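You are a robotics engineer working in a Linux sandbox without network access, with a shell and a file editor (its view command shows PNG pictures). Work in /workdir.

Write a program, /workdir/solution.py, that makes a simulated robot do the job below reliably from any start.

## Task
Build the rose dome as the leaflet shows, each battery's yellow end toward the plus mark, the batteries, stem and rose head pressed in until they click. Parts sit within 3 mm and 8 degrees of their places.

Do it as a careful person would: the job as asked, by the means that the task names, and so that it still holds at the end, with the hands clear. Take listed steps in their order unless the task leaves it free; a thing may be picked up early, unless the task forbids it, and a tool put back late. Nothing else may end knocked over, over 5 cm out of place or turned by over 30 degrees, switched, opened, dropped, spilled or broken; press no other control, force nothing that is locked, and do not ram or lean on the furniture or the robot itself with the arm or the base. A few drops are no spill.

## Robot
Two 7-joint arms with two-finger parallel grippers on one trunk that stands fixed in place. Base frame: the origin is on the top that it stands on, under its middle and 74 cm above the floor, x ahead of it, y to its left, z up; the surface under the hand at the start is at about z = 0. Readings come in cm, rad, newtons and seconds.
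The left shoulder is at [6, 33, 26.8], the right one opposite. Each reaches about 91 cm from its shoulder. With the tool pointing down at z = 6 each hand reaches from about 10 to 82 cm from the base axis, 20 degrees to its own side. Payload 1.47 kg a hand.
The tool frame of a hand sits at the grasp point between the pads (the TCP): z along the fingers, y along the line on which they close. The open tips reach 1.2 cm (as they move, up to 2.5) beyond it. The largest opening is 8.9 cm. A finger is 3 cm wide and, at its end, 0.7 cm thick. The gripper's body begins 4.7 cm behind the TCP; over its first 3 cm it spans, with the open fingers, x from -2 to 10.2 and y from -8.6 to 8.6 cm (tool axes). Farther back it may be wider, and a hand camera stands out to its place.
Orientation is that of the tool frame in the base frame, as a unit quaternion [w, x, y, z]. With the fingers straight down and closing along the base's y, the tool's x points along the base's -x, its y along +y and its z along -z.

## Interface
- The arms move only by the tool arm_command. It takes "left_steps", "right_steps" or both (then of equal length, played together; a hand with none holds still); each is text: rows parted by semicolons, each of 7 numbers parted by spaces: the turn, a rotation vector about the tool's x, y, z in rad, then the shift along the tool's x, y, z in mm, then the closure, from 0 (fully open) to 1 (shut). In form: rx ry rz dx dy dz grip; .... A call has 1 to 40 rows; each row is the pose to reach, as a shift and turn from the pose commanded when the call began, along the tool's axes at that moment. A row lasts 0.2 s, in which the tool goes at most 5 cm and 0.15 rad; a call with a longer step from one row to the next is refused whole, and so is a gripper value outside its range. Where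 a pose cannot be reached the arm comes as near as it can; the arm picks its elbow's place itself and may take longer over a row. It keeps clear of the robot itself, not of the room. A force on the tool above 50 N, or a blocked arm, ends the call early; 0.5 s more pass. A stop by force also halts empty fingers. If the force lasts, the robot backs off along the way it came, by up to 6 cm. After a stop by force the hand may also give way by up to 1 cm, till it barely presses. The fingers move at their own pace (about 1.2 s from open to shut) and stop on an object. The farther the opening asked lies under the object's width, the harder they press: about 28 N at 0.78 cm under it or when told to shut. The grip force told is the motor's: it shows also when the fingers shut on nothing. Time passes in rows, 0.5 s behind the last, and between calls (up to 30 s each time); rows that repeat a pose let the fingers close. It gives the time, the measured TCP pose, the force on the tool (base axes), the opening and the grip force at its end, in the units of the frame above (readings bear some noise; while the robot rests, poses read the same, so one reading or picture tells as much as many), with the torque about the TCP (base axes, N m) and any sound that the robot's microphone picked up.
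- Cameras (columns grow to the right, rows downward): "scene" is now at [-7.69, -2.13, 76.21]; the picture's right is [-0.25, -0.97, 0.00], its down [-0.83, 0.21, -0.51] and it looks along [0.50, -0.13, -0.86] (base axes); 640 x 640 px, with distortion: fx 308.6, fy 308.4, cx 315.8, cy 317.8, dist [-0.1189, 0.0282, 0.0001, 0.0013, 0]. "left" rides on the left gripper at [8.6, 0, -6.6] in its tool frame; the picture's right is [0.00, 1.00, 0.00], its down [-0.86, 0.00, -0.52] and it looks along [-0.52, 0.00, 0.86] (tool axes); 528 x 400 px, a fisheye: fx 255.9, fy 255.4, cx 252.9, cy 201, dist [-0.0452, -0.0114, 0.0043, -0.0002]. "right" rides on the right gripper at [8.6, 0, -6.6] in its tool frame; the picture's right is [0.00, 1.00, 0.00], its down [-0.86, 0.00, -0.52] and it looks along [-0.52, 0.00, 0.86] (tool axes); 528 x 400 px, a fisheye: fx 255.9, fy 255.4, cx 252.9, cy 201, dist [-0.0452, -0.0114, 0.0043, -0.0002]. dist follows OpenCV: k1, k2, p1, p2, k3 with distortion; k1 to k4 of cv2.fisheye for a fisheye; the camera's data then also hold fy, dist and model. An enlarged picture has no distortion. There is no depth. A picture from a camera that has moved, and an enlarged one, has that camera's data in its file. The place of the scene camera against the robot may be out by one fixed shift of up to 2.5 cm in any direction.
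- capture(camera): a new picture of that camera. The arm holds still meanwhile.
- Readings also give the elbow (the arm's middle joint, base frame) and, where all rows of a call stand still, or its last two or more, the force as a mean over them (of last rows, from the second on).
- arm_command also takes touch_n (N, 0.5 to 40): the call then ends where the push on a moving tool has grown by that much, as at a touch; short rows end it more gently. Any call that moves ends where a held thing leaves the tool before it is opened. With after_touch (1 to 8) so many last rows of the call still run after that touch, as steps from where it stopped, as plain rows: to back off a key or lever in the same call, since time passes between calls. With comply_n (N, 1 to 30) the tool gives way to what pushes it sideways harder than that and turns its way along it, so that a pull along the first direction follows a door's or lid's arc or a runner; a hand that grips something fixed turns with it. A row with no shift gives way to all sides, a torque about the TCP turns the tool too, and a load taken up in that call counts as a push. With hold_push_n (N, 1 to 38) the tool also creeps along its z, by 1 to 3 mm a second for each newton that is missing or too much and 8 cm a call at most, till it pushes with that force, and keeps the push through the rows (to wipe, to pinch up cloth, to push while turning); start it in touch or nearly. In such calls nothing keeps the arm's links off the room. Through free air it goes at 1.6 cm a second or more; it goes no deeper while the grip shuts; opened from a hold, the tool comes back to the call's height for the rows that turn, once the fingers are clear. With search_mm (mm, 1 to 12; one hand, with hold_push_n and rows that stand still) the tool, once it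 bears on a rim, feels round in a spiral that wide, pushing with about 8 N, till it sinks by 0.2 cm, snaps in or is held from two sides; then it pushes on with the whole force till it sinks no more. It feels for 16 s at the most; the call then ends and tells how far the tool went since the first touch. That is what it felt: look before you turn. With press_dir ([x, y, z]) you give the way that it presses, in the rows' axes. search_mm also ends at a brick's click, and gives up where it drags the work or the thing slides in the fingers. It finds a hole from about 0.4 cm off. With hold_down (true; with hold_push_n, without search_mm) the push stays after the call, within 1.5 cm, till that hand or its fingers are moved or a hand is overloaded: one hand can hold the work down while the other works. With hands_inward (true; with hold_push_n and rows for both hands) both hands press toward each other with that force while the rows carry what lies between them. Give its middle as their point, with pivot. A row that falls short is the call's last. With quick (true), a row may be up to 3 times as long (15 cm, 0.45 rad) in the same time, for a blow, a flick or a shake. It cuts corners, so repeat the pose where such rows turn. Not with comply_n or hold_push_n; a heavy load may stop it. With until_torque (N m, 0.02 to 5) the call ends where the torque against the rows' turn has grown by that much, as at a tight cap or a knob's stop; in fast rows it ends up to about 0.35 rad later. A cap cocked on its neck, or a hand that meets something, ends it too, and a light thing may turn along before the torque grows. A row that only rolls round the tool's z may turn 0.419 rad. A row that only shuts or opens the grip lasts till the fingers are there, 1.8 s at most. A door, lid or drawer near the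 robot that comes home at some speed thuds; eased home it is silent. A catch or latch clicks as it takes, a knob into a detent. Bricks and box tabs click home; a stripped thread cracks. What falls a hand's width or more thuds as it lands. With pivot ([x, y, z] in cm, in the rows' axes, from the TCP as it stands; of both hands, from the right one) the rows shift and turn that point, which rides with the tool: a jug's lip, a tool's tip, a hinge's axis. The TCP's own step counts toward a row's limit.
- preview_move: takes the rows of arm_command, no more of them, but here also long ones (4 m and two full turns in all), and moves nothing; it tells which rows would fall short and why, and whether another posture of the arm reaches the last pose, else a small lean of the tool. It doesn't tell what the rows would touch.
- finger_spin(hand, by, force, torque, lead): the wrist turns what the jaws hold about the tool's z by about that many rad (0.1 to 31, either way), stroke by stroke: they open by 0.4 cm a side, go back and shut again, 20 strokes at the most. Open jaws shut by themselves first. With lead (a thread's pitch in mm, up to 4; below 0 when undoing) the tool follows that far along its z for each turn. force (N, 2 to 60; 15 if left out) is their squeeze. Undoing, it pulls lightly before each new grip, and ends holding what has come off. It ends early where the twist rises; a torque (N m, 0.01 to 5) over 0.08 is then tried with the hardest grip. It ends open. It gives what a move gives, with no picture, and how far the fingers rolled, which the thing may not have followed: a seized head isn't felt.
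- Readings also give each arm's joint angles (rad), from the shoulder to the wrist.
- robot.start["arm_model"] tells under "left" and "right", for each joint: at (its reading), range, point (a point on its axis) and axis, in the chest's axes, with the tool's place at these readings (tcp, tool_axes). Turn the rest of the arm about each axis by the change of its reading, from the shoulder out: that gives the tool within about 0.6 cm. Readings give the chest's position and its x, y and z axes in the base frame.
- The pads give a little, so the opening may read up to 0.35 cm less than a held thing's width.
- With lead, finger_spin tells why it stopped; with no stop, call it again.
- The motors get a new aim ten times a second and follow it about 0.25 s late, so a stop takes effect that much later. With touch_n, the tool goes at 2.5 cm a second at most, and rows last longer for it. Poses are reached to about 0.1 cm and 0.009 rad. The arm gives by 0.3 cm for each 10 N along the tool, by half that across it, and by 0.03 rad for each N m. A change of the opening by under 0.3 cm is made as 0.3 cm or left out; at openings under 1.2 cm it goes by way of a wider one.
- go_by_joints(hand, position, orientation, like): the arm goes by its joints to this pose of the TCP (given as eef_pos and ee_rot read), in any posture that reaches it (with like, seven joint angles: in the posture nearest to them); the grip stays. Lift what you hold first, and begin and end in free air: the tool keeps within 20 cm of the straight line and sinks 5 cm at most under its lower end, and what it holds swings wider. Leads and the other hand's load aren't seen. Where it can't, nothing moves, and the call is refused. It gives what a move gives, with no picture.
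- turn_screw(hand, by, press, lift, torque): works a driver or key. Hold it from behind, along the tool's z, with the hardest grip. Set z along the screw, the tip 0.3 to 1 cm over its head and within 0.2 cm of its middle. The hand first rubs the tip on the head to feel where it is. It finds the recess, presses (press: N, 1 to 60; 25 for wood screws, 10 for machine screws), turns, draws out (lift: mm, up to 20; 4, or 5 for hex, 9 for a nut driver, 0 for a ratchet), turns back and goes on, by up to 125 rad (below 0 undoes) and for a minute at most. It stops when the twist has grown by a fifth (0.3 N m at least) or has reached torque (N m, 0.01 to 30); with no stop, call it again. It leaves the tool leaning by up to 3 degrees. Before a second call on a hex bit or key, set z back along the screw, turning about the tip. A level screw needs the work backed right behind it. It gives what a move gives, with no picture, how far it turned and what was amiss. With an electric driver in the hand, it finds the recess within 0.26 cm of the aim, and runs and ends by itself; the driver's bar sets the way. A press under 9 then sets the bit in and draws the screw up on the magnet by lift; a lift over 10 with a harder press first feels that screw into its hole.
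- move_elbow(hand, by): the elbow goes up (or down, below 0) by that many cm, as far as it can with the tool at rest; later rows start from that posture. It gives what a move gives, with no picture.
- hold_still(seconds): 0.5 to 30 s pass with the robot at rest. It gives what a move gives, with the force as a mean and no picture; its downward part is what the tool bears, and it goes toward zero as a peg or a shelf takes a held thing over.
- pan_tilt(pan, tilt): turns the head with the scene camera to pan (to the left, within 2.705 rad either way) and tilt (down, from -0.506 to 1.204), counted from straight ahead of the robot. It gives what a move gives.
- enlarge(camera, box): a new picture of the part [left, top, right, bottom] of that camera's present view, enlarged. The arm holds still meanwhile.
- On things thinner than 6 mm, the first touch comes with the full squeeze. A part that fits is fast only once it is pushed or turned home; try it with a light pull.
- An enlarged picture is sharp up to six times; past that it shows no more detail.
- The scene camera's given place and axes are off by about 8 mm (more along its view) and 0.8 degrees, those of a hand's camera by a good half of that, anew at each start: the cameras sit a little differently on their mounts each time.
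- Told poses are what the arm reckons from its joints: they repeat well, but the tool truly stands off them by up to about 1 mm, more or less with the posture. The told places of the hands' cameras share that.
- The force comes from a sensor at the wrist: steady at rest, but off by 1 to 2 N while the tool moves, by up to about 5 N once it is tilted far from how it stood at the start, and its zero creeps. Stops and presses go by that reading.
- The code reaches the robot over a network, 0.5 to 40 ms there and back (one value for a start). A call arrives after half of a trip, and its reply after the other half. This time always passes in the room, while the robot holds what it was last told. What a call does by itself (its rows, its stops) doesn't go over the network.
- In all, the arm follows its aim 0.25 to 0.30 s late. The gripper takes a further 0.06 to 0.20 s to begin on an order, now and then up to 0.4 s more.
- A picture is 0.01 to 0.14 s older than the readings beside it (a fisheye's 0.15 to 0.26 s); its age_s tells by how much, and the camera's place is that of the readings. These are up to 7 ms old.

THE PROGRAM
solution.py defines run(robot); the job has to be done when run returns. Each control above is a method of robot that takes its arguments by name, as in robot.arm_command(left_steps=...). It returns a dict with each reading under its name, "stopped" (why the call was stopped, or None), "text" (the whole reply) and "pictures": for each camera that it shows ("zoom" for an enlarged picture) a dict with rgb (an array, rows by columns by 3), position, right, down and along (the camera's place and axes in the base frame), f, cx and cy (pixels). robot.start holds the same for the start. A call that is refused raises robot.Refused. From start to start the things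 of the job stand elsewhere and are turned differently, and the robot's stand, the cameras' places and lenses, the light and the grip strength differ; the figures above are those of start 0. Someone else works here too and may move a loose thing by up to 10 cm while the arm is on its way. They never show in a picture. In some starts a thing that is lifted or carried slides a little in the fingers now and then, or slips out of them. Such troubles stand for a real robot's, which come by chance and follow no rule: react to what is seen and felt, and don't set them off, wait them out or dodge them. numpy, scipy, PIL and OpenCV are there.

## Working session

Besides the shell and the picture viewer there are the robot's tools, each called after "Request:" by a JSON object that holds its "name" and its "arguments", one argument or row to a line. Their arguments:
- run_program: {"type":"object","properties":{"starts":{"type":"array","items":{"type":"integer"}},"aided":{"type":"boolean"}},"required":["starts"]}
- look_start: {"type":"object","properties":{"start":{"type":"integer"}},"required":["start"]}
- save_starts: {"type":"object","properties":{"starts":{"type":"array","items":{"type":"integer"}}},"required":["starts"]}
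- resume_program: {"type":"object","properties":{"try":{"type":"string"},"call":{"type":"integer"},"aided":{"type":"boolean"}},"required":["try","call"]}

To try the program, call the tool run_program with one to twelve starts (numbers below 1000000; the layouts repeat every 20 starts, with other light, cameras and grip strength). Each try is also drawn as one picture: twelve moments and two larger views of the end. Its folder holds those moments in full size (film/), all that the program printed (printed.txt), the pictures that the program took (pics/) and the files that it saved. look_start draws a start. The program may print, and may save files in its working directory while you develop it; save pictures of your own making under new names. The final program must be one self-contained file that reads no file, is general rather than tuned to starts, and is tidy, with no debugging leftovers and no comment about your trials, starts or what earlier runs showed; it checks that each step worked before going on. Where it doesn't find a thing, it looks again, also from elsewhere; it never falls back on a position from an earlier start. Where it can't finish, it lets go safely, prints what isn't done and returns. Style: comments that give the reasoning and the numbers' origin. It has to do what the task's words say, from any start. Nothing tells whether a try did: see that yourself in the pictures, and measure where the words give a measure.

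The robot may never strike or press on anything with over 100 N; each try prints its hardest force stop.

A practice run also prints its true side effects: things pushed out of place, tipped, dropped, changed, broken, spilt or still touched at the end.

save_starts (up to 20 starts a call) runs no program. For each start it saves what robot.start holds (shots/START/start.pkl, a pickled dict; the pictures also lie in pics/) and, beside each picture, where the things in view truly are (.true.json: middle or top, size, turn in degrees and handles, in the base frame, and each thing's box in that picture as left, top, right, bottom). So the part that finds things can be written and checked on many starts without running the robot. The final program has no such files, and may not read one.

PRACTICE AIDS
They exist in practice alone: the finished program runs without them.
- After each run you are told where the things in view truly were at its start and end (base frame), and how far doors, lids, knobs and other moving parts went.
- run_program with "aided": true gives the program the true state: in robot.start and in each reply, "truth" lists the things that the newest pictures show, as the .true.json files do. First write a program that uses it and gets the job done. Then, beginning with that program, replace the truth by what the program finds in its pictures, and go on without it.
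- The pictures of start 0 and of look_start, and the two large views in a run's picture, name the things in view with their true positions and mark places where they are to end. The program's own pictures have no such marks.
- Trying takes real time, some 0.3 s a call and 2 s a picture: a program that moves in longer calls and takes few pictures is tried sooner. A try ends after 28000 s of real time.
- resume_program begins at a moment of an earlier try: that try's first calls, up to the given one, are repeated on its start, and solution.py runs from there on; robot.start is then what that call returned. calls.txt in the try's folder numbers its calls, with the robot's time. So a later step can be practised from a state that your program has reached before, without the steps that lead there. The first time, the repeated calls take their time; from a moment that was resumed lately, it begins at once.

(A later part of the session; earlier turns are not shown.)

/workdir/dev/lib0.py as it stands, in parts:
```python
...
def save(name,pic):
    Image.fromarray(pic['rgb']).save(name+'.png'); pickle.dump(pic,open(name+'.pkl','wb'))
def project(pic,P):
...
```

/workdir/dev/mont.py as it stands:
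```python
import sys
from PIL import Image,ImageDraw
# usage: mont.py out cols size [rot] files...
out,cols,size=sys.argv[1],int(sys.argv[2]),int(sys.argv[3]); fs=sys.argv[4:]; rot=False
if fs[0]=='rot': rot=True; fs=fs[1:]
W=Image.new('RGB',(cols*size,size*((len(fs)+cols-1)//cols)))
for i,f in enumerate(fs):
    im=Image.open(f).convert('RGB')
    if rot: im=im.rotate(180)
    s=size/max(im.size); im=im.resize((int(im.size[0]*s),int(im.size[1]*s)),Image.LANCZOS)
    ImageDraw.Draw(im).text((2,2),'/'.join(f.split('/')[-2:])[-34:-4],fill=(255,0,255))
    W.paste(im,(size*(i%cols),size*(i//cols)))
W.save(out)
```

Request:
{"name": "run_program", "arguments": {
  "starts": [2]
}}

```text
start 2: the program ran to its end; ended at 29 s after 32 calls; force stops 0; side effects: none; picture: runs/005_start2/film.png
truly, at the start (base frame, cm): marble dome base middle [21.7, -1.4, 3.2], turned -96.0 degrees; moss cover middle [43.9, -6.1, 2.0], turned -87.0 degrees; light ring middle [33.5, 43.6, 0.6], turned 63.0 degrees; large leaf pair middle [42.5, 49.9, 1.9], turned 100.0 degrees; small leaf trio middle [43.1, 22.0, 0.9], turned 31.0 degrees; sepal star middle [49.8, 10.3, 0.6], turned 96.0 degrees; clear dome middle [47.6, -32.9, 10.4], turned 147.0 degrees; satin bow middle [23.0, -30.8, 1.4], turned -106.0 degrees; battery middle [37.2, 9.9, 0.7], turned 60.0 degrees; battery middle [25.0, 47.5, 0.7], turned -79.0 degrees; rose stem middle [50.2, 48.3, 5.1], turned -90.0 degrees; silk rose head middle [31.2, 27.7, 3.6], turned -73.0 degrees; leaflet middle [65.9, 1.1, 13.3], turned -86.0 degrees; peg board middle [46.2, 39.8, 1.4], turned -90.0 degrees; battery rest middle [29.2, 27.2, 0.6], turned -104.0 degrees
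truly, at the end (base frame, cm): marble dome base middle [21.7, -1.4, 3.2], turned -96.0 degrees; moss cover middle [43.9, -6.1, 2.0], turned -87.0 degrees; light ring middle [33.5, 43.6, 0.6], turned 63.0 degrees; large leaf pair middle [42.5, 49.9, 1.9], turned 100.0 degrees; small leaf trio middle [43.1, 22.0, 0.9], turned 31.0 degrees; sepal star middle [49.8, 10.3, 0.6], turned 96.0 degrees; clear dome middle [47.6, -32.9, 10.4], turned 147.0 degrees; satin bow middle [23.0, -30.8, 1.4], turned -106.0 degrees; battery middle [37.2, 9.9, 0.7], turned 60.0 degrees; battery middle [25.0, 47.5, 0.7], turned -79.0 degrees; rose stem middle [50.2, 48.3, 5.1], turned -90.0 degrees; silk rose head middle [31.2, 27.7, 3.6], turned -73.0 degrees; battery rest middle [29.2, 27.2, 0.6], turned -104.0 degrees; peg board middle [46.2, 39.8, 1.4], turned -90.0 degrees
0.1 7.99 0.2 2.4
0.3 6.21 0.0 3.8
0.5 4.4 0.1 5.0
0.7 2.67 0.0 6.2
0.8 1.81 0.0 7.4
0.85 1.27 0.0 8.4
0.9 0.81 0.0 9.4
0.95 0.41 0.1 10.8
1 0.0 22.8 11.8
0.5 4.43 0.0 13.4
dict_keys(['stopped', 'text', 'right hand would fall short', 'pictures']) right hand would fall short: row 2, 3, 4 (row 2: the arm would meet the robot's body; short by 10.3 cm and 0.0 rad; another posture of the arm reaches the last pose)
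every row is in reach
clock: 16.7
left_eef_pos: [29.99, 49.97, 35.01]
left_ee_rot: [0.0, -0.001, 1.0, 0.0]
left_wrist_force: [-0.2, -0.3, 0.0]
left_moment: [0.04, -0.02, 0.0]
left_finger_gap: 8.88
left_finger_force: 0.2
left_joint angles: [-0.826, -0.63, 0.143, 2.241, 0.084, 1.525, 2.429]
left_elbow: [-2.31, 22.9, 53.5]
right_eef_pos: [24.26, 11.46, 35.69]
right_ee_rot: [0.676, -0.664, -0.245, -0.204]
right_wrist_force: [0.2, -0.9, 0.3]
right_moment: [-0.07, -0.03, 0.05]
right_finger_gap: 4.43
right_finger_force: 0.0
right_joint angles: [1.004, -0.438, -0.072, 2.642, 2.175, 0.885, -1.515]
right_elbow: [2.2, -39.7, 55.59]
chest position: [-0.0, 0.0, 26.79]
chest axes: [[1.0, 0.0, 0.0], [0.0, 1.0, 0.0], [0.0, 0.0, 1.0]]
head pan, tilt: [0.059, 0.925] 1.7065534591674805
clock: 23.1
left_eef_pos: [29.99, 49.98, 35.01]
left_ee_rot: [0.0, -0.001, 1.0, 0.0]
left_wrist_force: [-0.3, -0.2, 0.1]
left_moment: [0.04, -0.04, 0.0]
left_finger_gap: 8.88
left_finger_force: 0.1
left_joint angles: [-0.826, -0.63, 0.143, 2.241, 0.084, 1.525, 2.429]
left_elbow: [-2.31, 22.9, 53.5]
right_eef_pos: [24.27, 11.47, 35.68]
right_ee_rot: [-0.624, 0.641, -0.298, -0.333]
right_wrist_force: [0.2, -1.1, 0.1]
right_moment: [-0.04, -0.05, 0.04]
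right_finger_gap: 1.73
right_finger_force: 0.1
right_joint angles: [2.026, -0.752, -0.932, 2.553, 2.241, 0.403, -0.401]
right_elbow: [17.6, -47.1, 50.31]
chest position: [-0.0, 0.0, 26.79]
chest axes: [[1.0, 0.0001, 0.0], [-0.0001, 1.0, 0.0], [0.0, 0.0, 1.0]]
head pan, tilt: [0.059, 0.925] 1.2216386795043945
```

```bash
cd /workdir; d=$(ls -d runs/* | tail -1); grep -v '^left\|^chest\|^head\|moment' $d/printed.txt | cut -c1-600; cat > /tmp/g.py <<E
import sys; sys.path.insert(0,'dev')
from lib0 import *
for k in (0,1):
  for g in (0,.8):
    p=pickle.load(open(f'$d/g{k}_{g}.pkl','rb')); t,R=p['tool']; im=p['rgb'].copy()
    for z in range(-24,5,2):
      for a in range(-10,13,2):
        u=project(p,t+R@([a,0,z] if k==0 else [0,a,z]))[0]; cv2.circle(im,(int(u[0]),int(u[1])),3 if a==0 and z%10==0 else 1,(255,0,0),-1)
    Image.fromarray(im).save(f'/tmp/g{k}_{g}.png')
E
python3 /tmp/g.py; python3 dev/mont.py /tmp/a.png 3 560 /tmp/g0_0.8.png /tmp/g1_0.png /tmp/g1_0.8.png $d/h_0.8.png $d/h_1.png $d/z_1.png
```

```text
0.1 7.99 0.2 2.4
0.3 6.21 0.0 3.8
0.5 4.4 0.1 5.0
0.7 2.67 0.0 6.2
0.8 1.81 0.0 7.4
0.85 1.27 0.0 8.4
0.9 0.81 0.0 9.4
0.95 0.41 0.1 10.8
1 0.0 22.8 11.8
0.5 4.43 0.0 13.4
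dict_keys(['stopped', 'text', 'right hand would fall short', 'pictures']) right hand would fall short: row 2, 3, 4 (row 2: the arm would meet the robot's body; short by 10.3 cm and 0.0 rad; another posture of the arm reaches the last pose)
every row is in reach
clock: 16.7
right_eef_pos: [24.26, 11.46, 35.69]
right_ee_rot: [0.676, -0.664, -0.245, -0.204]
right_wrist_force: [0.2, -0.9, 0.3]
right_finger_gap: 4.43
right_finger_force: 0.0
right_joint angles: [1.004, -0.438, -0.072, 2.642, 2.175, 0.885, -1.515]
right_elbow: [2.2, -39.7, 55.59]
clock: 23.1
right_eef_pos: [24.27, 11.47, 35.68]
right_ee_rot: [-0.624, 0.641, -0.298, -0.333]
right_wrist_force: [0.2, -1.1, 0.1]
right_finger_gap: 1.73
right_finger_force: 0.1
right_joint angles: [2.026, -0.752, -0.932, 2.553, 2.241, 0.403, -0.401]
right_elbow: [17.6, -47.1, 50.31]
```

View /tmp/a.png

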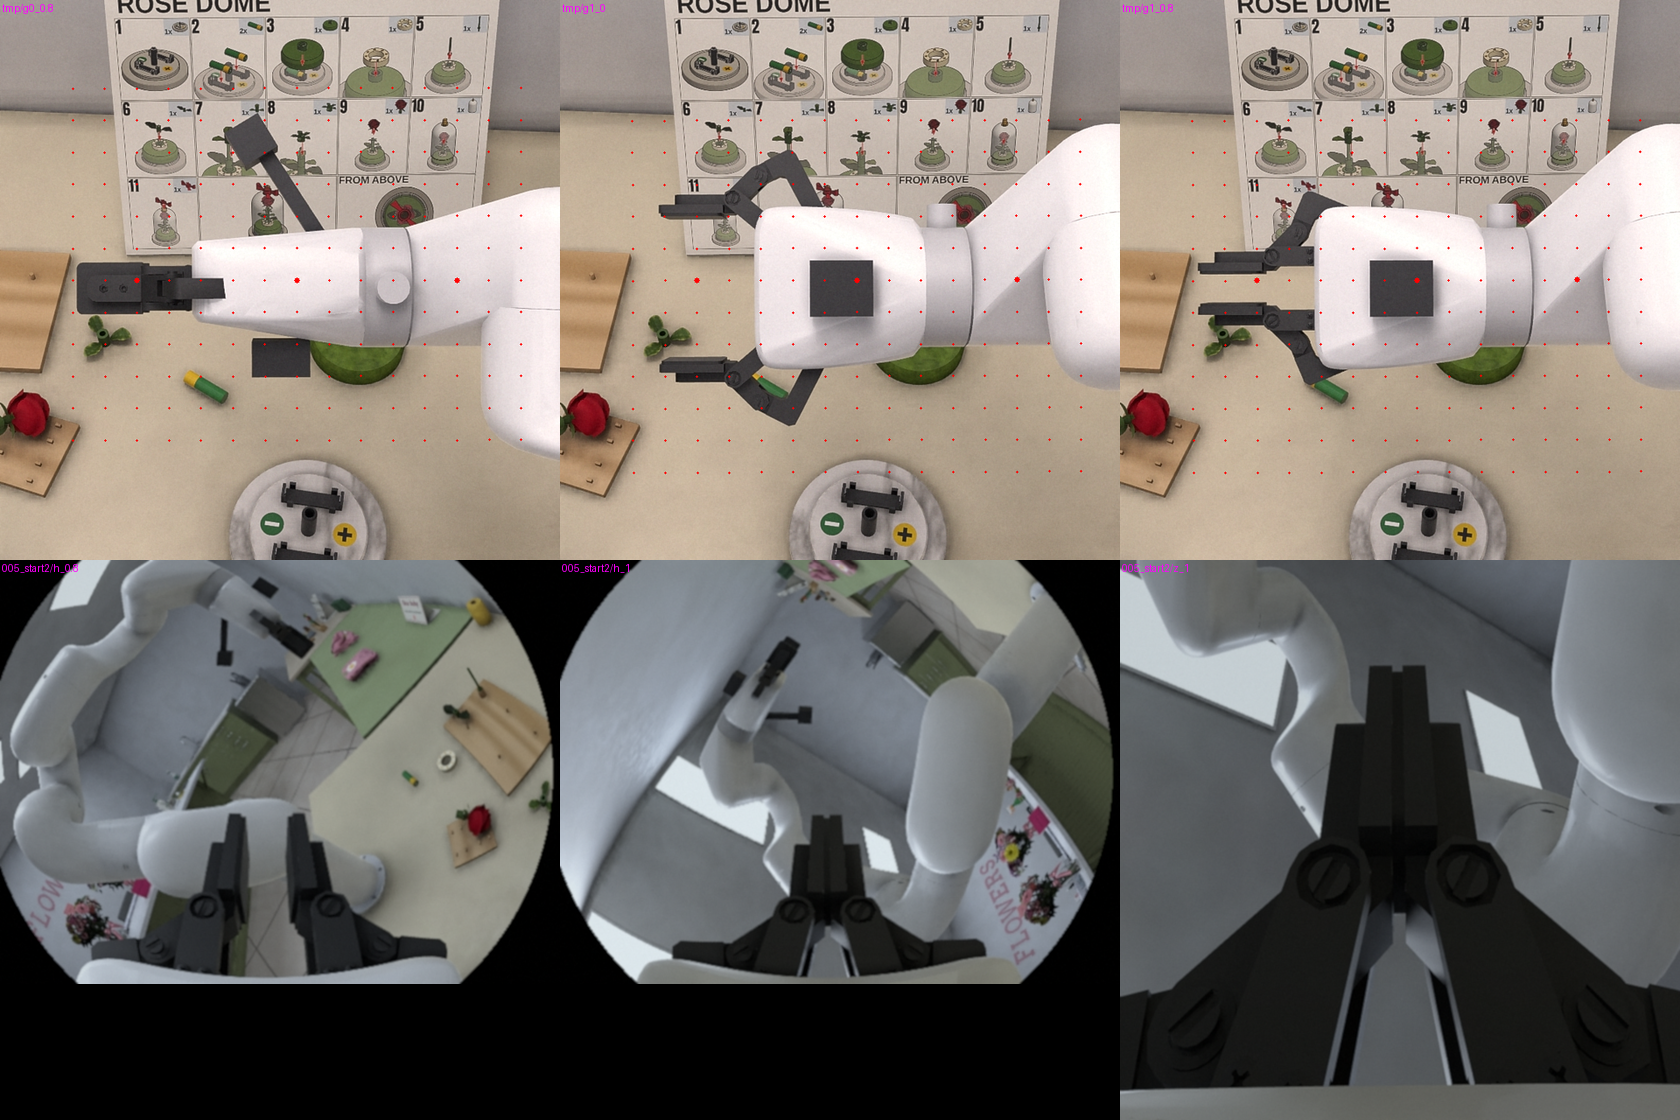

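```bash
cd /workdir; cat > dev/a_geom.py <<'E'
import cv2
import numpy as np
from scipy import ndimage
from scipy.optimize import least_squares
from scipy.spatial.transform import Rotation

# ---------------------------------------------------------------- geometry

X, Y, UP = np.eye(3)
TURN = 2 * np.pi


class Trouble(Exception):
    """A step did not work out; the text says what was seen or felt."""


def unit(v):
    v = np.asarray(v, float)
    return v / (np.linalg.norm(v, axis=-1, keepdims=True) + 1e-12)


def length(v):
    return np.linalg.norm(v, axis=-1)


def rot(vector):
    return Rotation.from_rotvec(vector).as_matrix()


def rotvec(matrix):
    return Rotation.from_matrix(matrix).as_rotvec()


def heading(angle):
    return np.stack([np.cos(angle), np.sin(angle), np.zeros_like(angle)], -1)


def bearing(v):
    return float(np.arctan2(v[1], v[0]))


def wrap(angle, period=TURN):
    return (angle + period / 2) % period - period / 2


def at_height(p, z):
    return np.array([p[0], p[1], z], float)


def between(a, b):
    """The shortest rotation that takes direction a to direction b."""
    a, b = unit(a), unit(b)
    axis = np.cross(a, b)
    if length(axis) < 1e-9:
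        axis = np.cross(a, X if abs(a[0]) < 0.9 else Y) * 1e-9
    return rot(unit(axis * 1e6) * np.arctan2(length(axis), a @ b))


def axes_from(z, y):
    """Right-handed axes with the given z, and y as near the given y as can be."""
    z = unit(z)
    y = unit(y - z * (z @ y))
    return np.column_stack([np.cross(y, z), y, z])


def pointing_down(camera_side, lean=0.0):
    """Tool axes: fingers down, the camera on the side with this bearing.

    With lean > 0 the hand leans toward the camera, which then looks more level.
    """
    return axes_from(-UP, np.cross(-UP, heading(camera_side))) @ rot(-lean * Y)


class Pose:
    """A place (cm) and axes (columns); a * b chains them, a(points) maps points."""

    def __init__(self, p=(0, 0, 0), R=np.eye(3)):
        self.p, self.R = np.array(p, float), np.array(R, float)

    def __mul__(self, other):
        return Pose(self(other.p), self.R @ other.R)

    def __call__(self, points):
        return np.asarray(points, float) @ self.R.T + self.p

    def inverse(self):
        return Pose(-self.R.T @ self.p, self.R.T)

    def shifted(self, by):
        return Pose(self.p + by, self.R)

    def toward(self, other, share):
        return Pose(self.p + share * (other.p - self.p),
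                    self.R @ rot(share * rotvec(self.R.T @ other.R)))

    @property
    def axis(self):
        return self.R[:, 2]

    @property
    def yaw(self):
        return bearing((between(self.axis, UP) @ self.R)[:, 0])

    @property
    def tilt(self):
        return float(np.arccos(np.clip(self.R[2, 2], -1, 1)))


def upright(p, yaw=0.0):
    return Pose(p, rot(yaw * UP))


E
cat > dev/b_arm.py <<'E'
# ---------------------------------------------------------------- the room

def cylinder(middle, radius, top, foot=-5.0):
    """Distance from points to an upright cylinder."""
    def distance(points):
        out = np.hypot(points[..., 0] - middle[0], points[..., 1] - middle[1]) - radius
        over = np.maximum(points[..., 2] - top, foot - points[..., 2])
        return np.where((out > 0) & (over > 0), np.hypot(out, over), np.maximum(out, over))
    return distance


def block(pose, half):
    """Distance from points to a box with these half sizes about pose."""
    back = pose.inverse()

    def distance(points):
        out = np.abs(back(points)) - half
        return length(np.maximum(out, 0)) + np.minimum(out.max(-1), 0)
    return distance


def balls(spheres):
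    """Distance from points to a set of spheres (rows of x, y, z, radius)."""
    def distance(points):
        square = ((points ** 2).sum(-1)[..., None] + (spheres[:, :3] ** 2).sum(-1)
                  - 2 * points @ spheres[:, :3].T)
        return (np.sqrt(np.maximum(square, 0)) - spheres[:, 3]).min(-1)
    return distance


# ---------------------------------------------------------------- the arms

FULL_GAP = 8.88      # opening at closure 0; it falls linearly to 0 at closure 1
FINGER_HALF = 1.55   # half a finger's width


def tip_reach(gap):
    """How far the tips stand beyond the TCP: they swing on 5.5 cm links, 1.2 open, 2.5 at most."""
    return np.sqrt(5.5 ** 2 - (gap / 2 - 0.9) ** 2) - 3.0


def finger_spheres(gap):
    """Spheres (tool frame) that fill both fingers: 0.7 cm thick at the end, 1.3 cm higher up."""
    tip = tip_reach(gap)
    one = [(x, gap / 2 + 0.35, tip - 0.35, 0.35) for x in (-1.2, -0.4, 0.4, 1.2)]
    one += [(x, gap / 2 + 0.65, tip - back, 0.7) for x in (-0.9, 0.9) for back in (1.6, 2.6, 3.6)]
    one = np.array(one)
    return np.vstack([one, one * [1, -1, 1, 1]])


def body_spheres(gap):
    """Spheres (tool frame) round the knuckles, the gripper's body and the camera on its strut."""
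    tip = tip_reach(gap)
    side = np.array([(0, gap / 2 + 1.6, tip - 5.0, 1.7), (0, 0.33 * gap + 4.5, tip - 7.7, 1.7),
                     (0, 3.0, -7.0, 2.8), (0, 2.0, -11.5, 3.9)])
    middle = [(0, 0, -7.0, 2.8), (0, 0, -16.5, 5.0), (9.3, 0, -7.7, 2.5), (6.0, 0, -10.5, 1.5),
              (-4.3, 0, -10.2, 2.8)]
    return np.vstack([side, side * [1, -1, 1, 1], middle])


class Chain:
    """One arm's kinematics, for many postures at once, from the robot's own arm model."""

    def __init__(self, model, chest):
        self.at = np.array(model["at"])
        self.low, self.high = np.array(model["range"]).T
        self.points = chest(model["point"])
        self.axes = unit(np.array(model["axis"]) @ chest.R.T)
        self.tool = chest * Pose(model["tcp"], Rotation.from_matrix(
            np.array(model["tool_axes"]).T).as_matrix())
        self.cross = np.array([np.cross(np.eye(3), a) for a in self.axes])
        self.shoulder = self.points[0]

    def forward(self, q):
        """TCP places, tool axes, and each joint's point and axis, for postures q (n, 7)."""
        n = len(q)
        R, t = np.tile(np.eye(3), (n, 1, 1)), np.zeros((n, 3))
        points, axes = np.empty((n, 7, 3)), np.empty((n, 7, 3))
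        sin, cos = np.sin(q - self.at), np.cos(q - self.at)
        for j, K in enumerate(self.cross):
            points[:, j], axes[:, j] = R @ self.points[j] + t, R @ self.axes[j]
            R = R @ (np.eye(3) + sin[:, j, None, None] * K + (1 - cos[:, j, None, None]) * (K @ K))
            t = points[:, j] - R @ self.points[j]
        return R @ self.tool.p + t, R @ self.tool.R, points, axes

    def pose(self, q):
        p, R = self.forward(q[None])[:2]
        return Pose(p[0], R[0])

    def solve(self, p, R, q, rounds=25):
        """Damped least squares from postures q to poses (p, R); gives postures and which arrived."""
        q = q.copy()
        for i in range(rounds + 1):
            tcp, tool, points, axes = self.forward(q)
            # 20 cm per rad weighs turns like shifts at about a hand's length.
            error = np.hstack([(p - tcp) / 20, rotvec(R @ tool.transpose(0, 2, 1))])
            if i == rounds:
                return q, length(error) < 0.01
            J = np.concatenate([np.cross(axes, tcp[:, None] - points) / 20, axes], 2)
            gain = np.linalg.solve(J.transpose(0, 2, 1) @ J + 0.003 * np.eye(6), error[..., None])
            step = (J @ gain)[..., 0]
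            step *= np.minimum(1, 0.5 / (np.abs(step).max(1, keepdims=True) + 1e-9))
            q = np.clip(q + step, self.low + 0.12, self.high - 0.12)

    def seeds(self, p):
        """Elbow-up postures that face p, with a spread of elbow swings and wrist turns."""
        face = np.sign(self.axes[0, 2]) * bearing(p - self.shoulder)
        return np.array([[face - 0.6 * swing, 0.0, swing, 1.3, wrist, 1.2, roll]
                         for swing, wrist in ((0, 0), (0.7, 0), (-0.7, 0), (0, 1.5), (0, -1.5))
                         for roll in (-1.6, 1.6)])

    def link_spheres(self, points, axes):
        """Spheres (n, k, 4) round the upper arm (the first four), the forearm and the wrist."""
        shoulder, bend, elbow, wrist, flange = (points[:, j] for j in (1, 2, 3, 4, 6))
        along = axes[:, 4] * np.sign(((wrist - elbow) * axes[:, 4]).sum(1, keepdims=True))
        rows = [(shoulder + (bend - shoulder) * s, 7.0) for s in (0.25, 0.5, 0.75)] + [(elbow, 8.0)]
        rows += [(wrist - along * back, 6.0) for back in (30, 22, 15, 8, 0)]
        rows += [((wrist + flange) / 2, 6.0), (flange, 4.5)]
        return np.stack([np.column_stack([c, np.full(len(c), r)]) for c, r in rows], 1)


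def placed(p, R, spheres):
    """Spheres given in a frame, for n poses (p, R) of that frame: (n, k, 4)."""
    centres = spheres[:, :3] @ R.transpose(0, 2, 1) + p[:, None]
    return np.concatenate([centres, np.broadcast_to(spheres[:, 3:], (*centres.shape[:2], 1))], 2)


def room_left(spheres, obstacles):
    """The least free room (n,) between each set of spheres (n, k, 4) and the obstacles."""
    least = np.full(len(spheres), 50.0)
    for distance in obstacles:
        least = np.minimum(least, (distance(spheres[..., :3]) - spheres[..., 3]).min(1))
    return least


class Hand:
    """One arm with its gripper and camera: plans moves clear of the room and carries them out."""

    def __init__(self, cell, name):
        self.cell, self.robot, self.name = cell, cell.robot, name
        start = cell.robot.start
        chest = Pose(start["chest position"], np.array(start["chest axes"]).T)
        self.chain = Chain(start["arm_model"][name], chest)
        self.aim = self.pose          # the commanded pose, from which rows count
        self.closure = 0.0 if self.reading("finger_force") < 5 else 1.0
        self.load = np.zeros((0, 4))  # spheres round what is held, in the tool frame
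        self.mount = Pose()           # the camera's true pose in its told frame

    def reading(self, what):
        return self.cell.last[f"{self.name}_{what}"]

    @property
    def pose(self):
        w, x, y, z = self.reading("ee_rot")
        return Pose(self.reading("eef_pos"), Rotation.from_quat([x, y, z, w]).as_matrix())

    @property
    def q(self):
        return np.array(self.reading("joint angles"))

    @property
    def gap(self):
        return self.reading("finger_gap")

    @property
    def force(self):
        return np.array(self.reading("wrist_force"))

    @property
    def other(self):
        return next(hand for hand in self.cell.hands if hand is not self)

    # ---- planning

    def spheres(self):
        """Spheres round the whole arm as it stands."""
        p, R, points, axes = self.chain.forward(self.q[None])
        tool = np.vstack([body_spheres(self.gap), finger_spheres(self.gap)[::3], self.load])
        return np.vstack([self.chain.link_spheres(points, axes)[0], placed(p, R, tool)[0]])

    def room(self, q, gap, load=None, ignore=(), other=True, fingers=True):
        """Free room in cm round the arm, and what it holds, in each of the postures q."""
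        p, R, points, axes = self.chain.forward(q)
        links = self.chain.link_spheres(points, axes)
        tool = [body_spheres(gap)]
        if fingers:
            tool += [finger_spheres(gap), self.load if load is None else load]
        tool = placed(p, R, np.vstack(tool))
        around = self.cell.obstacles(ignore) + [self.other.column()]
        if other:
            around.append(balls(self.other.spheres()))
        far = np.concatenate([links[:, 5:], tool], 1)
        to_upper_arm = length(far[:, 2:, None, :3] - links[:, None, :3, :3]) - far[:, 2:, None, 3] - 6.5
        return np.minimum.reduce([room_left(links[:, :5], around), to_upper_arm.min((1, 2)),
                                  room_left(far, around + [self.column()])])

    def column(self):
        """The arm's own foot and shoulder: 6.5 cm in radius, 7 cm higher than the joint."""
        return cylinder(self.chain.shoulder, 6.5, self.chain.shoulder[2] + 7)

    def postures(self, ways, gap, load=None, ignore=(), other=True, need=0.8):
        """For each way (a list of poses gone through in straight lines): cost and first posture.

        The cost is infinite where no posture follows the way with the needed room to spare.
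        It prefers room, joints far from their ends, a plain elbow and a short trip.
        The fingers are checked at the first pose only: later ones are meant to touch things.
        """
        chain = self.chain
        seeds = [np.vstack([chain.seeds(way[0].p), self.q]) for way in ways]
        q, owner = np.vstack(seeds), np.repeat(np.arange(len(ways)), len(seeds[0]))
        room, edge, first = np.full(len(q), 50.0), np.full(len(q), 9.0), q
        for k in range(len(ways[0])):
            p, R = np.array([way[k].p for way in ways]), np.array([way[k].R for way in ways])
            before = q
            q, ok = chain.solve(p[owner], R[owner], q, 10 if k else 25)
            if k:
                ok &= np.abs(q - before).max(1) < 1.0
            else:
                first = q
            q, first, owner, room, edge = q[ok], first[ok], owner[ok], room[ok], edge[ok]
            if not len(q):
                break
            room = np.minimum(room, self.room(q, gap, load, ignore, other, fingers=k == 0))
            edge = np.minimum(edge, np.minimum(q - chain.low, chain.high - q).min(1))
        cost = (0.6 * np.maximum(0, 4 - room) + 5 * np.maximum(0, 0.45 - edge)
                + 0.5 * np.abs(first[:, 2]) + 0.3 * np.abs(first[:, 4])
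                + 1.5 * np.maximum(0, 0.5 - np.abs(first[:, 5]))
                + 0.15 * length((first - self.q) * [1, 1, 1, 1, 1, 1, 0.6]))
        cost[room < need] = np.inf
        costs, best = np.full(len(ways), np.inf), np.zeros((len(ways), 7))
        for i in np.argsort(-cost):
            costs[owner[i]], best[owner[i]] = cost[i], first[i]
        return costs, best

    def route(self, goal, upright_only=False):
        """Postures to pass on the way to the posture goal, joined by straight joint moves."""
        start, chain = self.q, self.chain
        ends = self.room(np.array([start, goal]), self.gap)
        tool_axis = chain.pose(start).axis

        def free(a, b):
            q = np.linspace(a, b, int(np.abs(b - a).max() / 0.04) + 2)
            p, R = chain.forward(q)[:2]
            # 2.5 cm of room on the way; near an end that has less, as much as it has.
            need = np.minimum.reduce([np.full(len(q), 2.5)] + [
                room - 0.3 + 4 * np.abs(q - end).max(1) for room, end in zip(ends, (start, goal))])
            level = not upright_only or (R[:, :, 2] @ tool_axis).min() > np.cos(0.3)
            return level and bool((self.room(q, self.gap) >= need).all())

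        if free(start, goal):
            return [goal]
        # Stations: each end raised, and postures in between raised and drawn in at random.
        random = np.random.default_rng(0)
        lifts = np.array([6.0, 14.0, 24.0])
        share = np.concatenate([np.zeros(3), np.ones(3), random.uniform(0, 1, 70)])
        q = start + share[:, None] * (goal - start)
        q[6:] += random.normal(0, 0.35, (70, 7)) * [1, 0.3, 0.5, 0.3, 0.3, 0.3, 1]
        p, R = chain.forward(q)[:2]
        p[:, 2] += np.concatenate([lifts, lifts, random.uniform(0, 28, 70)])
        if upright_only:
            R = np.array([between(r[:, 2], tool_axis) @ r for r in R])
        q, ok = chain.solve(p, R, q)
        q = q[ok & (self.room(q, self.gap) > 2.5)]
        nodes = np.vstack([start, goal, q])
        span = length((nodes[:, None] - nodes) * [1.5, 1.5, 1, 1, 0.6, 0.6, 0.4]) + 0.3
        checked = set()
        for _ in range(400):   # shortest path first; an edge is only checked when it is used
            reach, before = dijkstra(span, indices=1, return_predecessors=True)
            if not np.isfinite(reach[0]):
                break
            path = [0]
            while path[-1] != 1:
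                path.append(before[path[-1]])
            for a, b in zip(path, path[1:]):
                if (a, b) not in checked and not free(nodes[a], nodes[b]):
                    span[a, b] = span[b, a] = np.inf
                    break
                checked.add((a, b))
            else:
                return list(nodes[path[1:]])
        return None

    # ---- moving

    def travel(self, pose, posture, upright_only=False):
        """Go by joints through free air to pose, in this posture. False if no way is found."""
        route = self.route(posture, upright_only)
        if route is None:
            return False
        legs = []
        for a, b in zip([self.q] + route, route):
            # Legs that stay near their chord leave the robot no reason to pick its own detour.
            for n in range(1, 9):
                p = self.chain.forward(np.linspace(a, b, 2 * n + 1))[0]
                if (length(p[1::2] - (p[:-1:2] + p[2::2]) / 2).max() < 8
                        and (np.minimum(p[:-1:2, 2], p[2::2, 2]) - p[1::2, 2]).max() < 2.5):
                    break
            legs += list(np.linspace(a, b, n + 1)[1:])
        for q in legs:
            to = pose if q is legs[-1] else self.chain.pose(q)
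            x, y, z, w = Rotation.from_matrix(to.R).as_quat()
            try:
                self.cell.last = self.robot.go_by_joints(
                    hand=self.name, position=[float(v) for v in to.p],
                    orientation=[float(v) for v in (w, x, y, z)], like=[float(v) for v in q])
            except self.robot.Refused as refusal:
                log("refused", self.name, refusal)
                return False
            self.aim = to
            if self.cell.last["stopped"] or length(self.pose.p - to.p) > 0.6:
                log("travel stopped", self.name, self.cell.last["stopped"], self.pose.p, to.p)
                self.aim = self.pose
                return False
        return True

    def rows(self, poses):
        back = self.aim.inverse()
        steps = [back * pose for pose in poses]
        return ";".join(" ".join(f"{v:.4f}" for v in (*rotvec(s.R), *(10 * s.p), self.closure))
                        for s in steps)

    def send(self, poses, **options):
        self.cell.last = self.robot.arm_command(**{f"{self.name}_steps": self.rows(poses)}, **options)
        stopped = self.cell.last["stopped"]
        # After a stop, a push or a row that fell short, the robot counts from where the tool is.
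        lost = length(self.pose.p - poses[-1].p) > 0.5
        self.aim = self.pose if stopped or lost or "hold_push_n" in options else poses[-1]
        return stopped or (lost and "hold_push_n" not in options and "fell short") or None

    def steps_to(self, pose, step):
        turn = length(rotvec(self.aim.R.T @ pose.R))
        n = int(np.ceil(max(length(pose.p - self.aim.p) / step, turn / 0.12, 1)))
        return [self.aim.toward(pose, i / n) for i in range(1, n + 1)]

    def line(self, pose, step=2.5, **options):
        """Move straight to pose, step cm a row; gives why it stopped early, or None."""
        poses = self.steps_to(pose, step)
        for i in range(0, len(poses), 40):
            stopped = self.send(poses[i:i + 40], **options)
            if stopped:
                return stopped
        return None

    def set_gap(self, gap):
        self.closure = float(np.clip(1 - gap / FULL_GAP, 0, 1))
        return self.send([self.aim])


E
sed -i 's/^from scipy.optimize import least_squares/from scipy.optimize import least_squares\nfrom scipy.sparse.csgraph import dijkstra/' dev/a_geom.py
cat > dev/c_cam.py <<'E'
# ---------------------------------------------------------------- pictures

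class View:
    """A picture with its camera: maps points of the base frame to pixels and back."""

    def __init__(self, picture, mount=Pose(), tool=None):
        self.rgb, self.tool = picture["rgb"], tool
        axes = np.column_stack([picture[k] for k in ("right", "down", "along")])
        self.told = Pose(picture["position"], Rotation.from_matrix(axes).as_matrix())
        self.camera = self.told * mount
        self.focal = np.array([picture["f"], picture.get("fy", picture["f"])])
        self.centre = np.array([picture["cx"], picture["cy"]])
        self.model, self.dist = picture.get("model"), picture.get("dist")
        self.size = np.array(self.rgb.shape[1::-1])

    def pixels(self, points, camera=None):
        c = (camera or self.camera).inverse()(points)
        flat = c[..., :2] / np.maximum(c[..., 2:], 1e-3)
        k = self.dist
        if self.model == "fisheye":
            angle = np.arctan2(length(c[..., :2]), c[..., 2])
            flat = unit(c[..., :2]) * (angle * np.polyval([*k[::-1], 1], angle ** 2))[..., None]
        elif k is not None:
            a, b, r2 = flat[..., 0], flat[..., 1], np.minimum((flat ** 2).sum(-1), 4)
            s = np.polyval([k[4], k[1], k[0], 1], r2)
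            flat = np.stack([a * s + 2 * k[2] * a * b + k[3] * (r2 + 2 * a * a),
                             b * s + k[2] * (r2 + 2 * b * b) + 2 * k[3] * a * b], -1)
        return flat * self.focal + self.centre

    def rays(self, pixels):
        """Directions through these pixels; for enlarged pictures, which have no distortion."""
        flat = (np.asarray(pixels, float) - self.centre) / self.focal
        return unit(np.concatenate([flat, np.ones_like(flat[..., :1])], -1)) @ self.camera.R.T

    def on_level(self, pixels, z):
        rays = self.rays(pixels)
        return self.camera.p + rays * ((z - self.camera.p[2]) / rays[..., 2:])


E
cat > dev/x_exp.py <<'E'
# scratch cell for experiments with the truth
import pickle, time
from PIL import Image
np.set_printoptions(precision=3,suppress=True,linewidth=200)
_log=[None]
def log(*a):
    if _log[0] is None: _log[0]=open('log.txt','a')
    print(*a,file=_log[0],flush=True)
def keep(name,view):
    Image.fromarray(view.rgb).save(name+'.png'); pickle.dump({k:((v.p,v.R) if isinstance(v,Pose) else v) for k,v in view.__dict__.items()},open(name+'.pkl','wb'))
def load(name):
    v=View.__new__(View); d=pickle.load(open(name,'rb'))
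    v.__dict__={k:(Pose(*x) if k in('told','camera','tool') and x is not None else x) for k,x in d.items()}; return v
CAM=Pose([8.62,0,-6.55],Rotation.from_matrix(np.array([[0,1,0],[-.856,0,-.517],[-.517,0,.856]]).T).as_matrix())
class XCell:
    def __init__(s,robot):
        s.robot=robot; s.last=robot.start; s.hands=[Hand(s,'left'),Hand(s,'right')]; s.L,s.Rt=s.hands
        s.obs={'table':lambda p:p[...,2],'wall':lambda p:76-p[...,0],'mast':cylinder([0,0],5,80)}
        s.T={}
        s.update()
    def update(s):
        k=0
        for t in s.last.get('truth',[]):
            n=t['name'].split()[-1]
            if n=='battery': n+=str(k); k+=1
            if n=='block': continue
            s.T[n]=t; c=np.array(t['centre']); sz=np.array(t['size'])
            if n in('base','cover','dome','stem','ring','head'): s.obs[n]=cylinder(c,sz[0]/2,c[2]+sz[2]/2)
            elif n=='leaflet':
                P=upright(c,np.radians(t['yaw'])+np.pi/2); s.obs[n]=block(P*Pose([6,0,-6],rot(.62*Y)),np.array([6,21,18]))
            else: s.obs[n]=block(upright(c,np.radians(t['yaw'])),sz/2)
    def obstacles(s,ignore=()): return [o for n,o in s.obs.items() if n not in ignore]
    def go(s,h,ways,gap=None,ignore=()):
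        c,q=h.postures(ways,h.gap if gap is None else gap,ignore=ignore)
        for i in np.argsort(c)[:5]:
            if np.isfinite(c[i]) and h.travel(ways[i][0],q[i]):
                log('go',h.name,ways[i][0].p,'cost %.2f'%c[i],'dq',np.abs(h.q-q[i]).max().round(2),'err',(h.pose.p-ways[i][0].p),s.last['clock']); return i
        log('NO WAY',h.name,ways[0][0].p,np.sort(c)[:3]); return None
    def park(s,h):
        sg=1 if h.name=='left' else -1
        s.go(h,[[Pose([14,sg*68,36],pointing_down(a))] for a in np.arange(0,6.28,.5)])
    def shot(s,h,P,rad):
        tool=h.pose; cam=tool*CAM
        v=View(dict(s.robot.start['pictures'].get(h.name) or FISH,position=cam.p,right=cam.R[:,0],down=cam.R[:,1],along=cam.R[:,2]))
        u=v.pixels(np.array(P,float)); w=max(256*rad/length(P-cam.p),44)
        r=s.robot.enlarge(camera=h.name,box=[max(0,int(u[0]-w)),max(0,int(u[1]-w)),min(528,int(u[0]+w)),min(400,int(u[1]+w))])
        s.zoomreply=r
        return View(r['pictures']['zoom'],h.mount,tool)
    def look(s,h,P,dist,elev,sides,rad,name=None):
        # camera looks at P from bearing side at this elevation
        ways=[]
        for a in sides:
            d=heading(a)*np.cos(elev)+UP*np.sin(elev)
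            R=pointing_down(a,np.radians(58.9)-elev)
            ways.append([Pose(np.array(P)+d*dist-R@CAM.p,R)])
        if s.go(h,ways) is None: return None
        v=s.shot(h,np.array(P,float),rad)
        if name: keep(name,v)
        return v
FISH=dict(rgb=np.zeros((400,528,3),np.uint8),f=255.9,fy=255.4,cx=252.9,cy=201,dist=np.array([-0.0452,-0.0114,0.0043,-0.0002]),model='fisheye')
ALL=np.arange(0,6.28,.3927)
E
cat > dev/mkx.sh <<'E'
#!/bin/bash
# usage: mkx.sh <<EOF (experiment body)
cd /workdir; cat dev/a_geom.py dev/b_arm.py dev/c_cam.py $(ls dev/d_*.py 2>/dev/null) dev/x_exp.py > dev/xlib.py; cat dev/xlib.py - > solution.py; python3 -c "import solution"
E
chmod +x dev/mkx.sh; dev/mkx.sh <<'E'
def run(robot):
    c=XCell(robot); L,R=c.hands; T=c.T
    t=time.time()
    c.park(L); B=at_height(T['base']['centre'],3)
    for k,a in enumerate(np.arange(0,6.28,1.047)):
        c.look(R,B,24,np.radians(58.9),[a],8,f'cal{k}'); log(time.time()-t, R.q)
    for k,(d,e) in enumerate([(18,88),(32,75),(20,40),(22,20)]):
        c.look(R,B,d,np.radians(e),ALL,8,f'cal{k+6}'); log(time.time()-t, R.q)
    log(c.zoomreply.keys())
    for n,d,r in [('battery0',16,3),('cover',22,6),('bow',18,5.5),('dome',35,12)]:
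        P=np.array(T[n]['centre'])
        c.look(R,P,d,np.radians(88),ALL,r,n+'_t'); c.look(R,P,d,np.radians(22),ALL,r,n+'_s')
    c.go(R,[[Pose([32,-10,25],pointing_down(0,.9))]]); keep('mast',View(robot.capture(camera='right')['pictures']['right']))
    c.park(R)
    for n,d,r in [('ring',16,3),('pair',16,5),('trio',15,3.3),('star',15,2.4),('stem',18,5),('head',16,4)]:
        P=np.array(T[n]['centre'])
        c.look(L,P,d,np.radians(88),ALL,r,n+'_t')
        a=np.radians(T[n]['yaw']); c.look(L,P,d,np.radians(22),[a+1.57,a-1.57] if n in('pair','head') else ALL,r,n+'_s')
    log(time.time()-t)
E
```

```text
(no output)
```

Request:
{"name": "run_program", "arguments": {
  "starts": [2],
  "aided": true
}}

```text
start 2: the program ran to its end; ended at 134 s after 78 calls; force stops 0; side effects: none; picture: runs/006_start2/film.png
truly, at the start (base frame, cm): marble dome base middle [21.7, -1.4, 3.2], turned -96.0 degrees; moss cover middle [43.9, -6.1, 2.0], turned -87.0 degrees; light ring middle [33.5, 43.6, 0.6], turned 63.0 degrees; large leaf pair middle [42.5, 49.9, 1.9], turned 100.0 degrees; small leaf trio middle [43.1, 22.0, 0.9], turned 31.0 degrees; sepal star middle [49.8, 10.3, 0.6], turned 96.0 degrees; clear dome middle [47.6, -32.9, 10.4], turned 147.0 degrees; satin bow middle [23.0, -30.8, 1.4], turned -106.0 degrees; battery middle [37.2, 9.9, 0.7], turned 60.0 degrees; battery middle [25.0, 47.5, 0.7], turned -79.0 degrees; rose stem middle [50.2, 48.3, 5.1], turned -90.0 degrees; silk rose head middle [31.2, 27.7, 3.6], turned -73.0 degrees; leaflet middle [65.9, 1.1, 13.3], turned -86.0 degrees; peg board middle [46.2, 39.8, 1.4], turned -90.0 degrees; battery rest middle [29.2, 27.2, 0.6], turned -104.0 degrees
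truly, at the end (base frame, cm): marble dome base middle [21.7, -1.4, 3.2], turned -96.0 degrees; moss cover middle [42.4, 0.9, 2.0], turned -88.0 degrees; light ring middle [33.5, 43.6, 0.6], turned 63.0 degrees; large leaf pair middle [42.5, 49.9, 1.9], turned 100.0 degrees; small leaf trio middle [43.1, 22.0, 0.9], turned 31.0 degrees; sepal star middle [49.8, 10.3, 0.6], turned 96.0 degrees; clear dome middle [47.6, -32.9, 10.4], turned 147.0 degrees; satin bow middle [23.0, -30.8, 1.4], turned -106.0 degrees; battery middle [37.2, 9.9, 0.7], turned 60.0 degrees; battery middle [25.0, 47.5, 0.7], turned -79.0 degrees; rose stem middle [50.2, 48.3, 5.1], turned -90.0 degrees; silk rose head middle [31.2, 27.7, 3.6], turned -73.0 degrees; battery rest middle [29.2, 27.2, 0.6], turned -104.0 degrees; peg board middle [46.2, 39.8, 1.4], turned -90.0 degrees; leaflet middle [65.9, 1.2, 13.3], turned -86.0 degrees
```

```bash
cd /workdir; d=$(ls -d runs/* | tail -1); cut -c1-220 $d/log.txt
```

```text
go left [14. 68. 36.] cost 0.12 dq 0.02 err [0.08 0.02 0.  ] 2.3
go right [25.477 -1.4   17.   ] cost 0.38 dq 0.06 err [ 0.043  0.02  -0.02 ] 7.0
5.189178705215454 [ 0.986 -0.253  0.03   2.482  0.01   0.915  1.007]
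go right [23.589  1.87  17.   ] cost 0.11 dq 0.03 err [-0.049  0.01  -0.03 ] 9.1
6.9320878982543945 [ 1.107 -0.187  0.     2.419 -0.005  0.913  0.063]
go right [19.813  1.872 17.   ] cost 0.11 dq 0.01 err [ 0.017 -0.002 -0.05 ] 11.2
8.643430709838867 [ 1.148 -0.241  0.045  2.471  0.01   0.913 -0.906]
go right [17.923 -1.398 17.   ] cost 1.77 dq 0.01 err [ 0.017 -0.052 -0.04 ] 14.4
11.226189851760864 [ 1.22  -0.375 -0.007  2.588 -0.009  0.93  -1.929]
go right [19.809 -4.669 17.   ] cost 1.15 dq 0.03 err [-0.039 -0.041 -0.02 ] 16.2
12.893064260482788 [ 1.822 -0.592 -0.674  2.642 -0.419  1.023 -2.726]
go right [23.585 -4.673 17.   ] cost 0.48 dq 0.04 err [ 0.015 -0.017  0.01 ] 22.6
17.149078845977783 [ 0.951 -0.394  0.063  2.604  0.028  0.932  2.042]
go right [25.135 -2.823 11.074] cost 1.20 dq 0.08 err [-0.005  0.003 -0.004] 28.5
21.298372745513916 [ 0.876 -0.026 -0.12   2.459  0.552  1.004 -2.358]
go right [20.022 -2.095 25.226] cost 0.16 dq 0.05 err [-0.022 -0.035 -0.016] 30.0
22.7770893573761 [ 0.995 -0.276  0.035  2.232  0.171  1.414 -2.555]
go right [23.63   3.26  12.451] cost 0.29 dq 0.04 err [-0.05   0.06  -0.031] 33.8
25.76843786239624 [ 1.178  0.169 -0.052  2.115 -0.009  1.185 -0.049]
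go right [25.47   7.702 10.84 ] cost 0.16 dq 0.01 err [-0.04  -0.022 -0.03 ] 35.5
27.51811170578003 [ 1.168  0.646 -0.038  1.506 -0.007  1.672 -0.049]
dict_keys(['stopped', 'text', '2.52 times; it has an f, cx and cy of its own', 'truth', 'pictures'])
go right [40.7    8.45   6.775] cost 0.39 dq 0.01 err [-0.04  -0.05  -0.015] 39.9
go right [40.904 11.434  6.631] cost 0.38 dq 0.02 err [ 0.016 -0.024 -0.001] 44.0
go right [43.9   -2.521 14.071] cost 0.48 dq 0.02 err [-0.03  -0.029  0.009] 47.5
go right [47.563  2.743 10.179] cost 0.38 dq 0.01 err [-0.003 -0.003 -0.009] 51.9
go right [ 25.629 -33.429   9.474] cost 1.15 dq 0.01 err [ 0.031 -0.011 -0.004] 58.3
go right [ 27.146 -26.654   8.081] cost 0.33 dq 0.15 err [ 0.044 -0.016  0.019] 62.2
go right [ 44.475 -32.9    35.463] cost 0.17 dq 0.0 err [ 0.035  0.    -0.003] 65.2
go right [ 32.308 -17.609  23.449] cost 0.43 dq 0.02 err [-0.048  0.019 -0.019] 67.7
go right [ 32. -10.  25.] cost 0.41 dq 0.01 err [0.03 0.03 0.02] 70.4
go right [ 14. -68.  36.] cost 0.31 dq 0.04 err [-0.04  0.01 -0.01] 74.5
go left [32.05  47.1    6.675] cost 1.35 dq 0.05 err [0.02  0.02  0.025] 81.3
go left [31.966 47.304  6.531] cost 1.32 dq 0.02 err [-0.036  0.056  0.019] 85.7
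go left [41.05  53.4    7.975] cost 0.53 dq 0.03 err [ 0.03   0.03  -0.025] 90.9
go left [46.447 50.599  7.831] cost 2.05 dq 0.01 err [-0.017 -0.019  0.039] 95.2
go left [43.1   18.177  5.975] cost 0.53 dq 0.02 err [-0.01  -0.037  0.005] 100.1
go left [43.1   18.918  6.457] cost 0.54 dq 0.04 err [ 0.04  -0.008  0.053] 105.4
go left [48.337  6.768  5.675] cost 0.47 dq 0.04 err [ 0.003  0.032 -0.015] 110.5
go left [50.979  7.453  6.157] cost 0.38 dq 0.02 err [-0.019 -0.003 -0.067] 115.5
go left [50.2   52.018 13.174] cost 0.48 dq 0.01 err [ 0.01  -0.078 -0.024] 120.4
go left [55.617 50.544 11.781] cost 0.31 dq 0.02 err [-0.047  0.016 -0.031] 125.0
go left [32.65  31.2    9.675] cost 0.84 dq 0.02 err [-0.06   0.05  -0.015] 129.7
go left [35.035 28.869  9.531] cost 0.56 dq 0.0 err [0.015 0.001 0.029] 133.7
99.6128396987915
```

```bash
cd /workdir; d=runs/006_start2
python3 dev/mont.py /tmp/a.png 4 420 $d/cal6.png $d/cal9.png $d/cover_s.png $d/bow_s.png $d/dome_s.png $d/mast.png $d/pair_s.png $d/trio_s.png $d/star_s.png $d/stem_s.png $d/head_s.png $d/head_t.png
```

```text
(no output)
```

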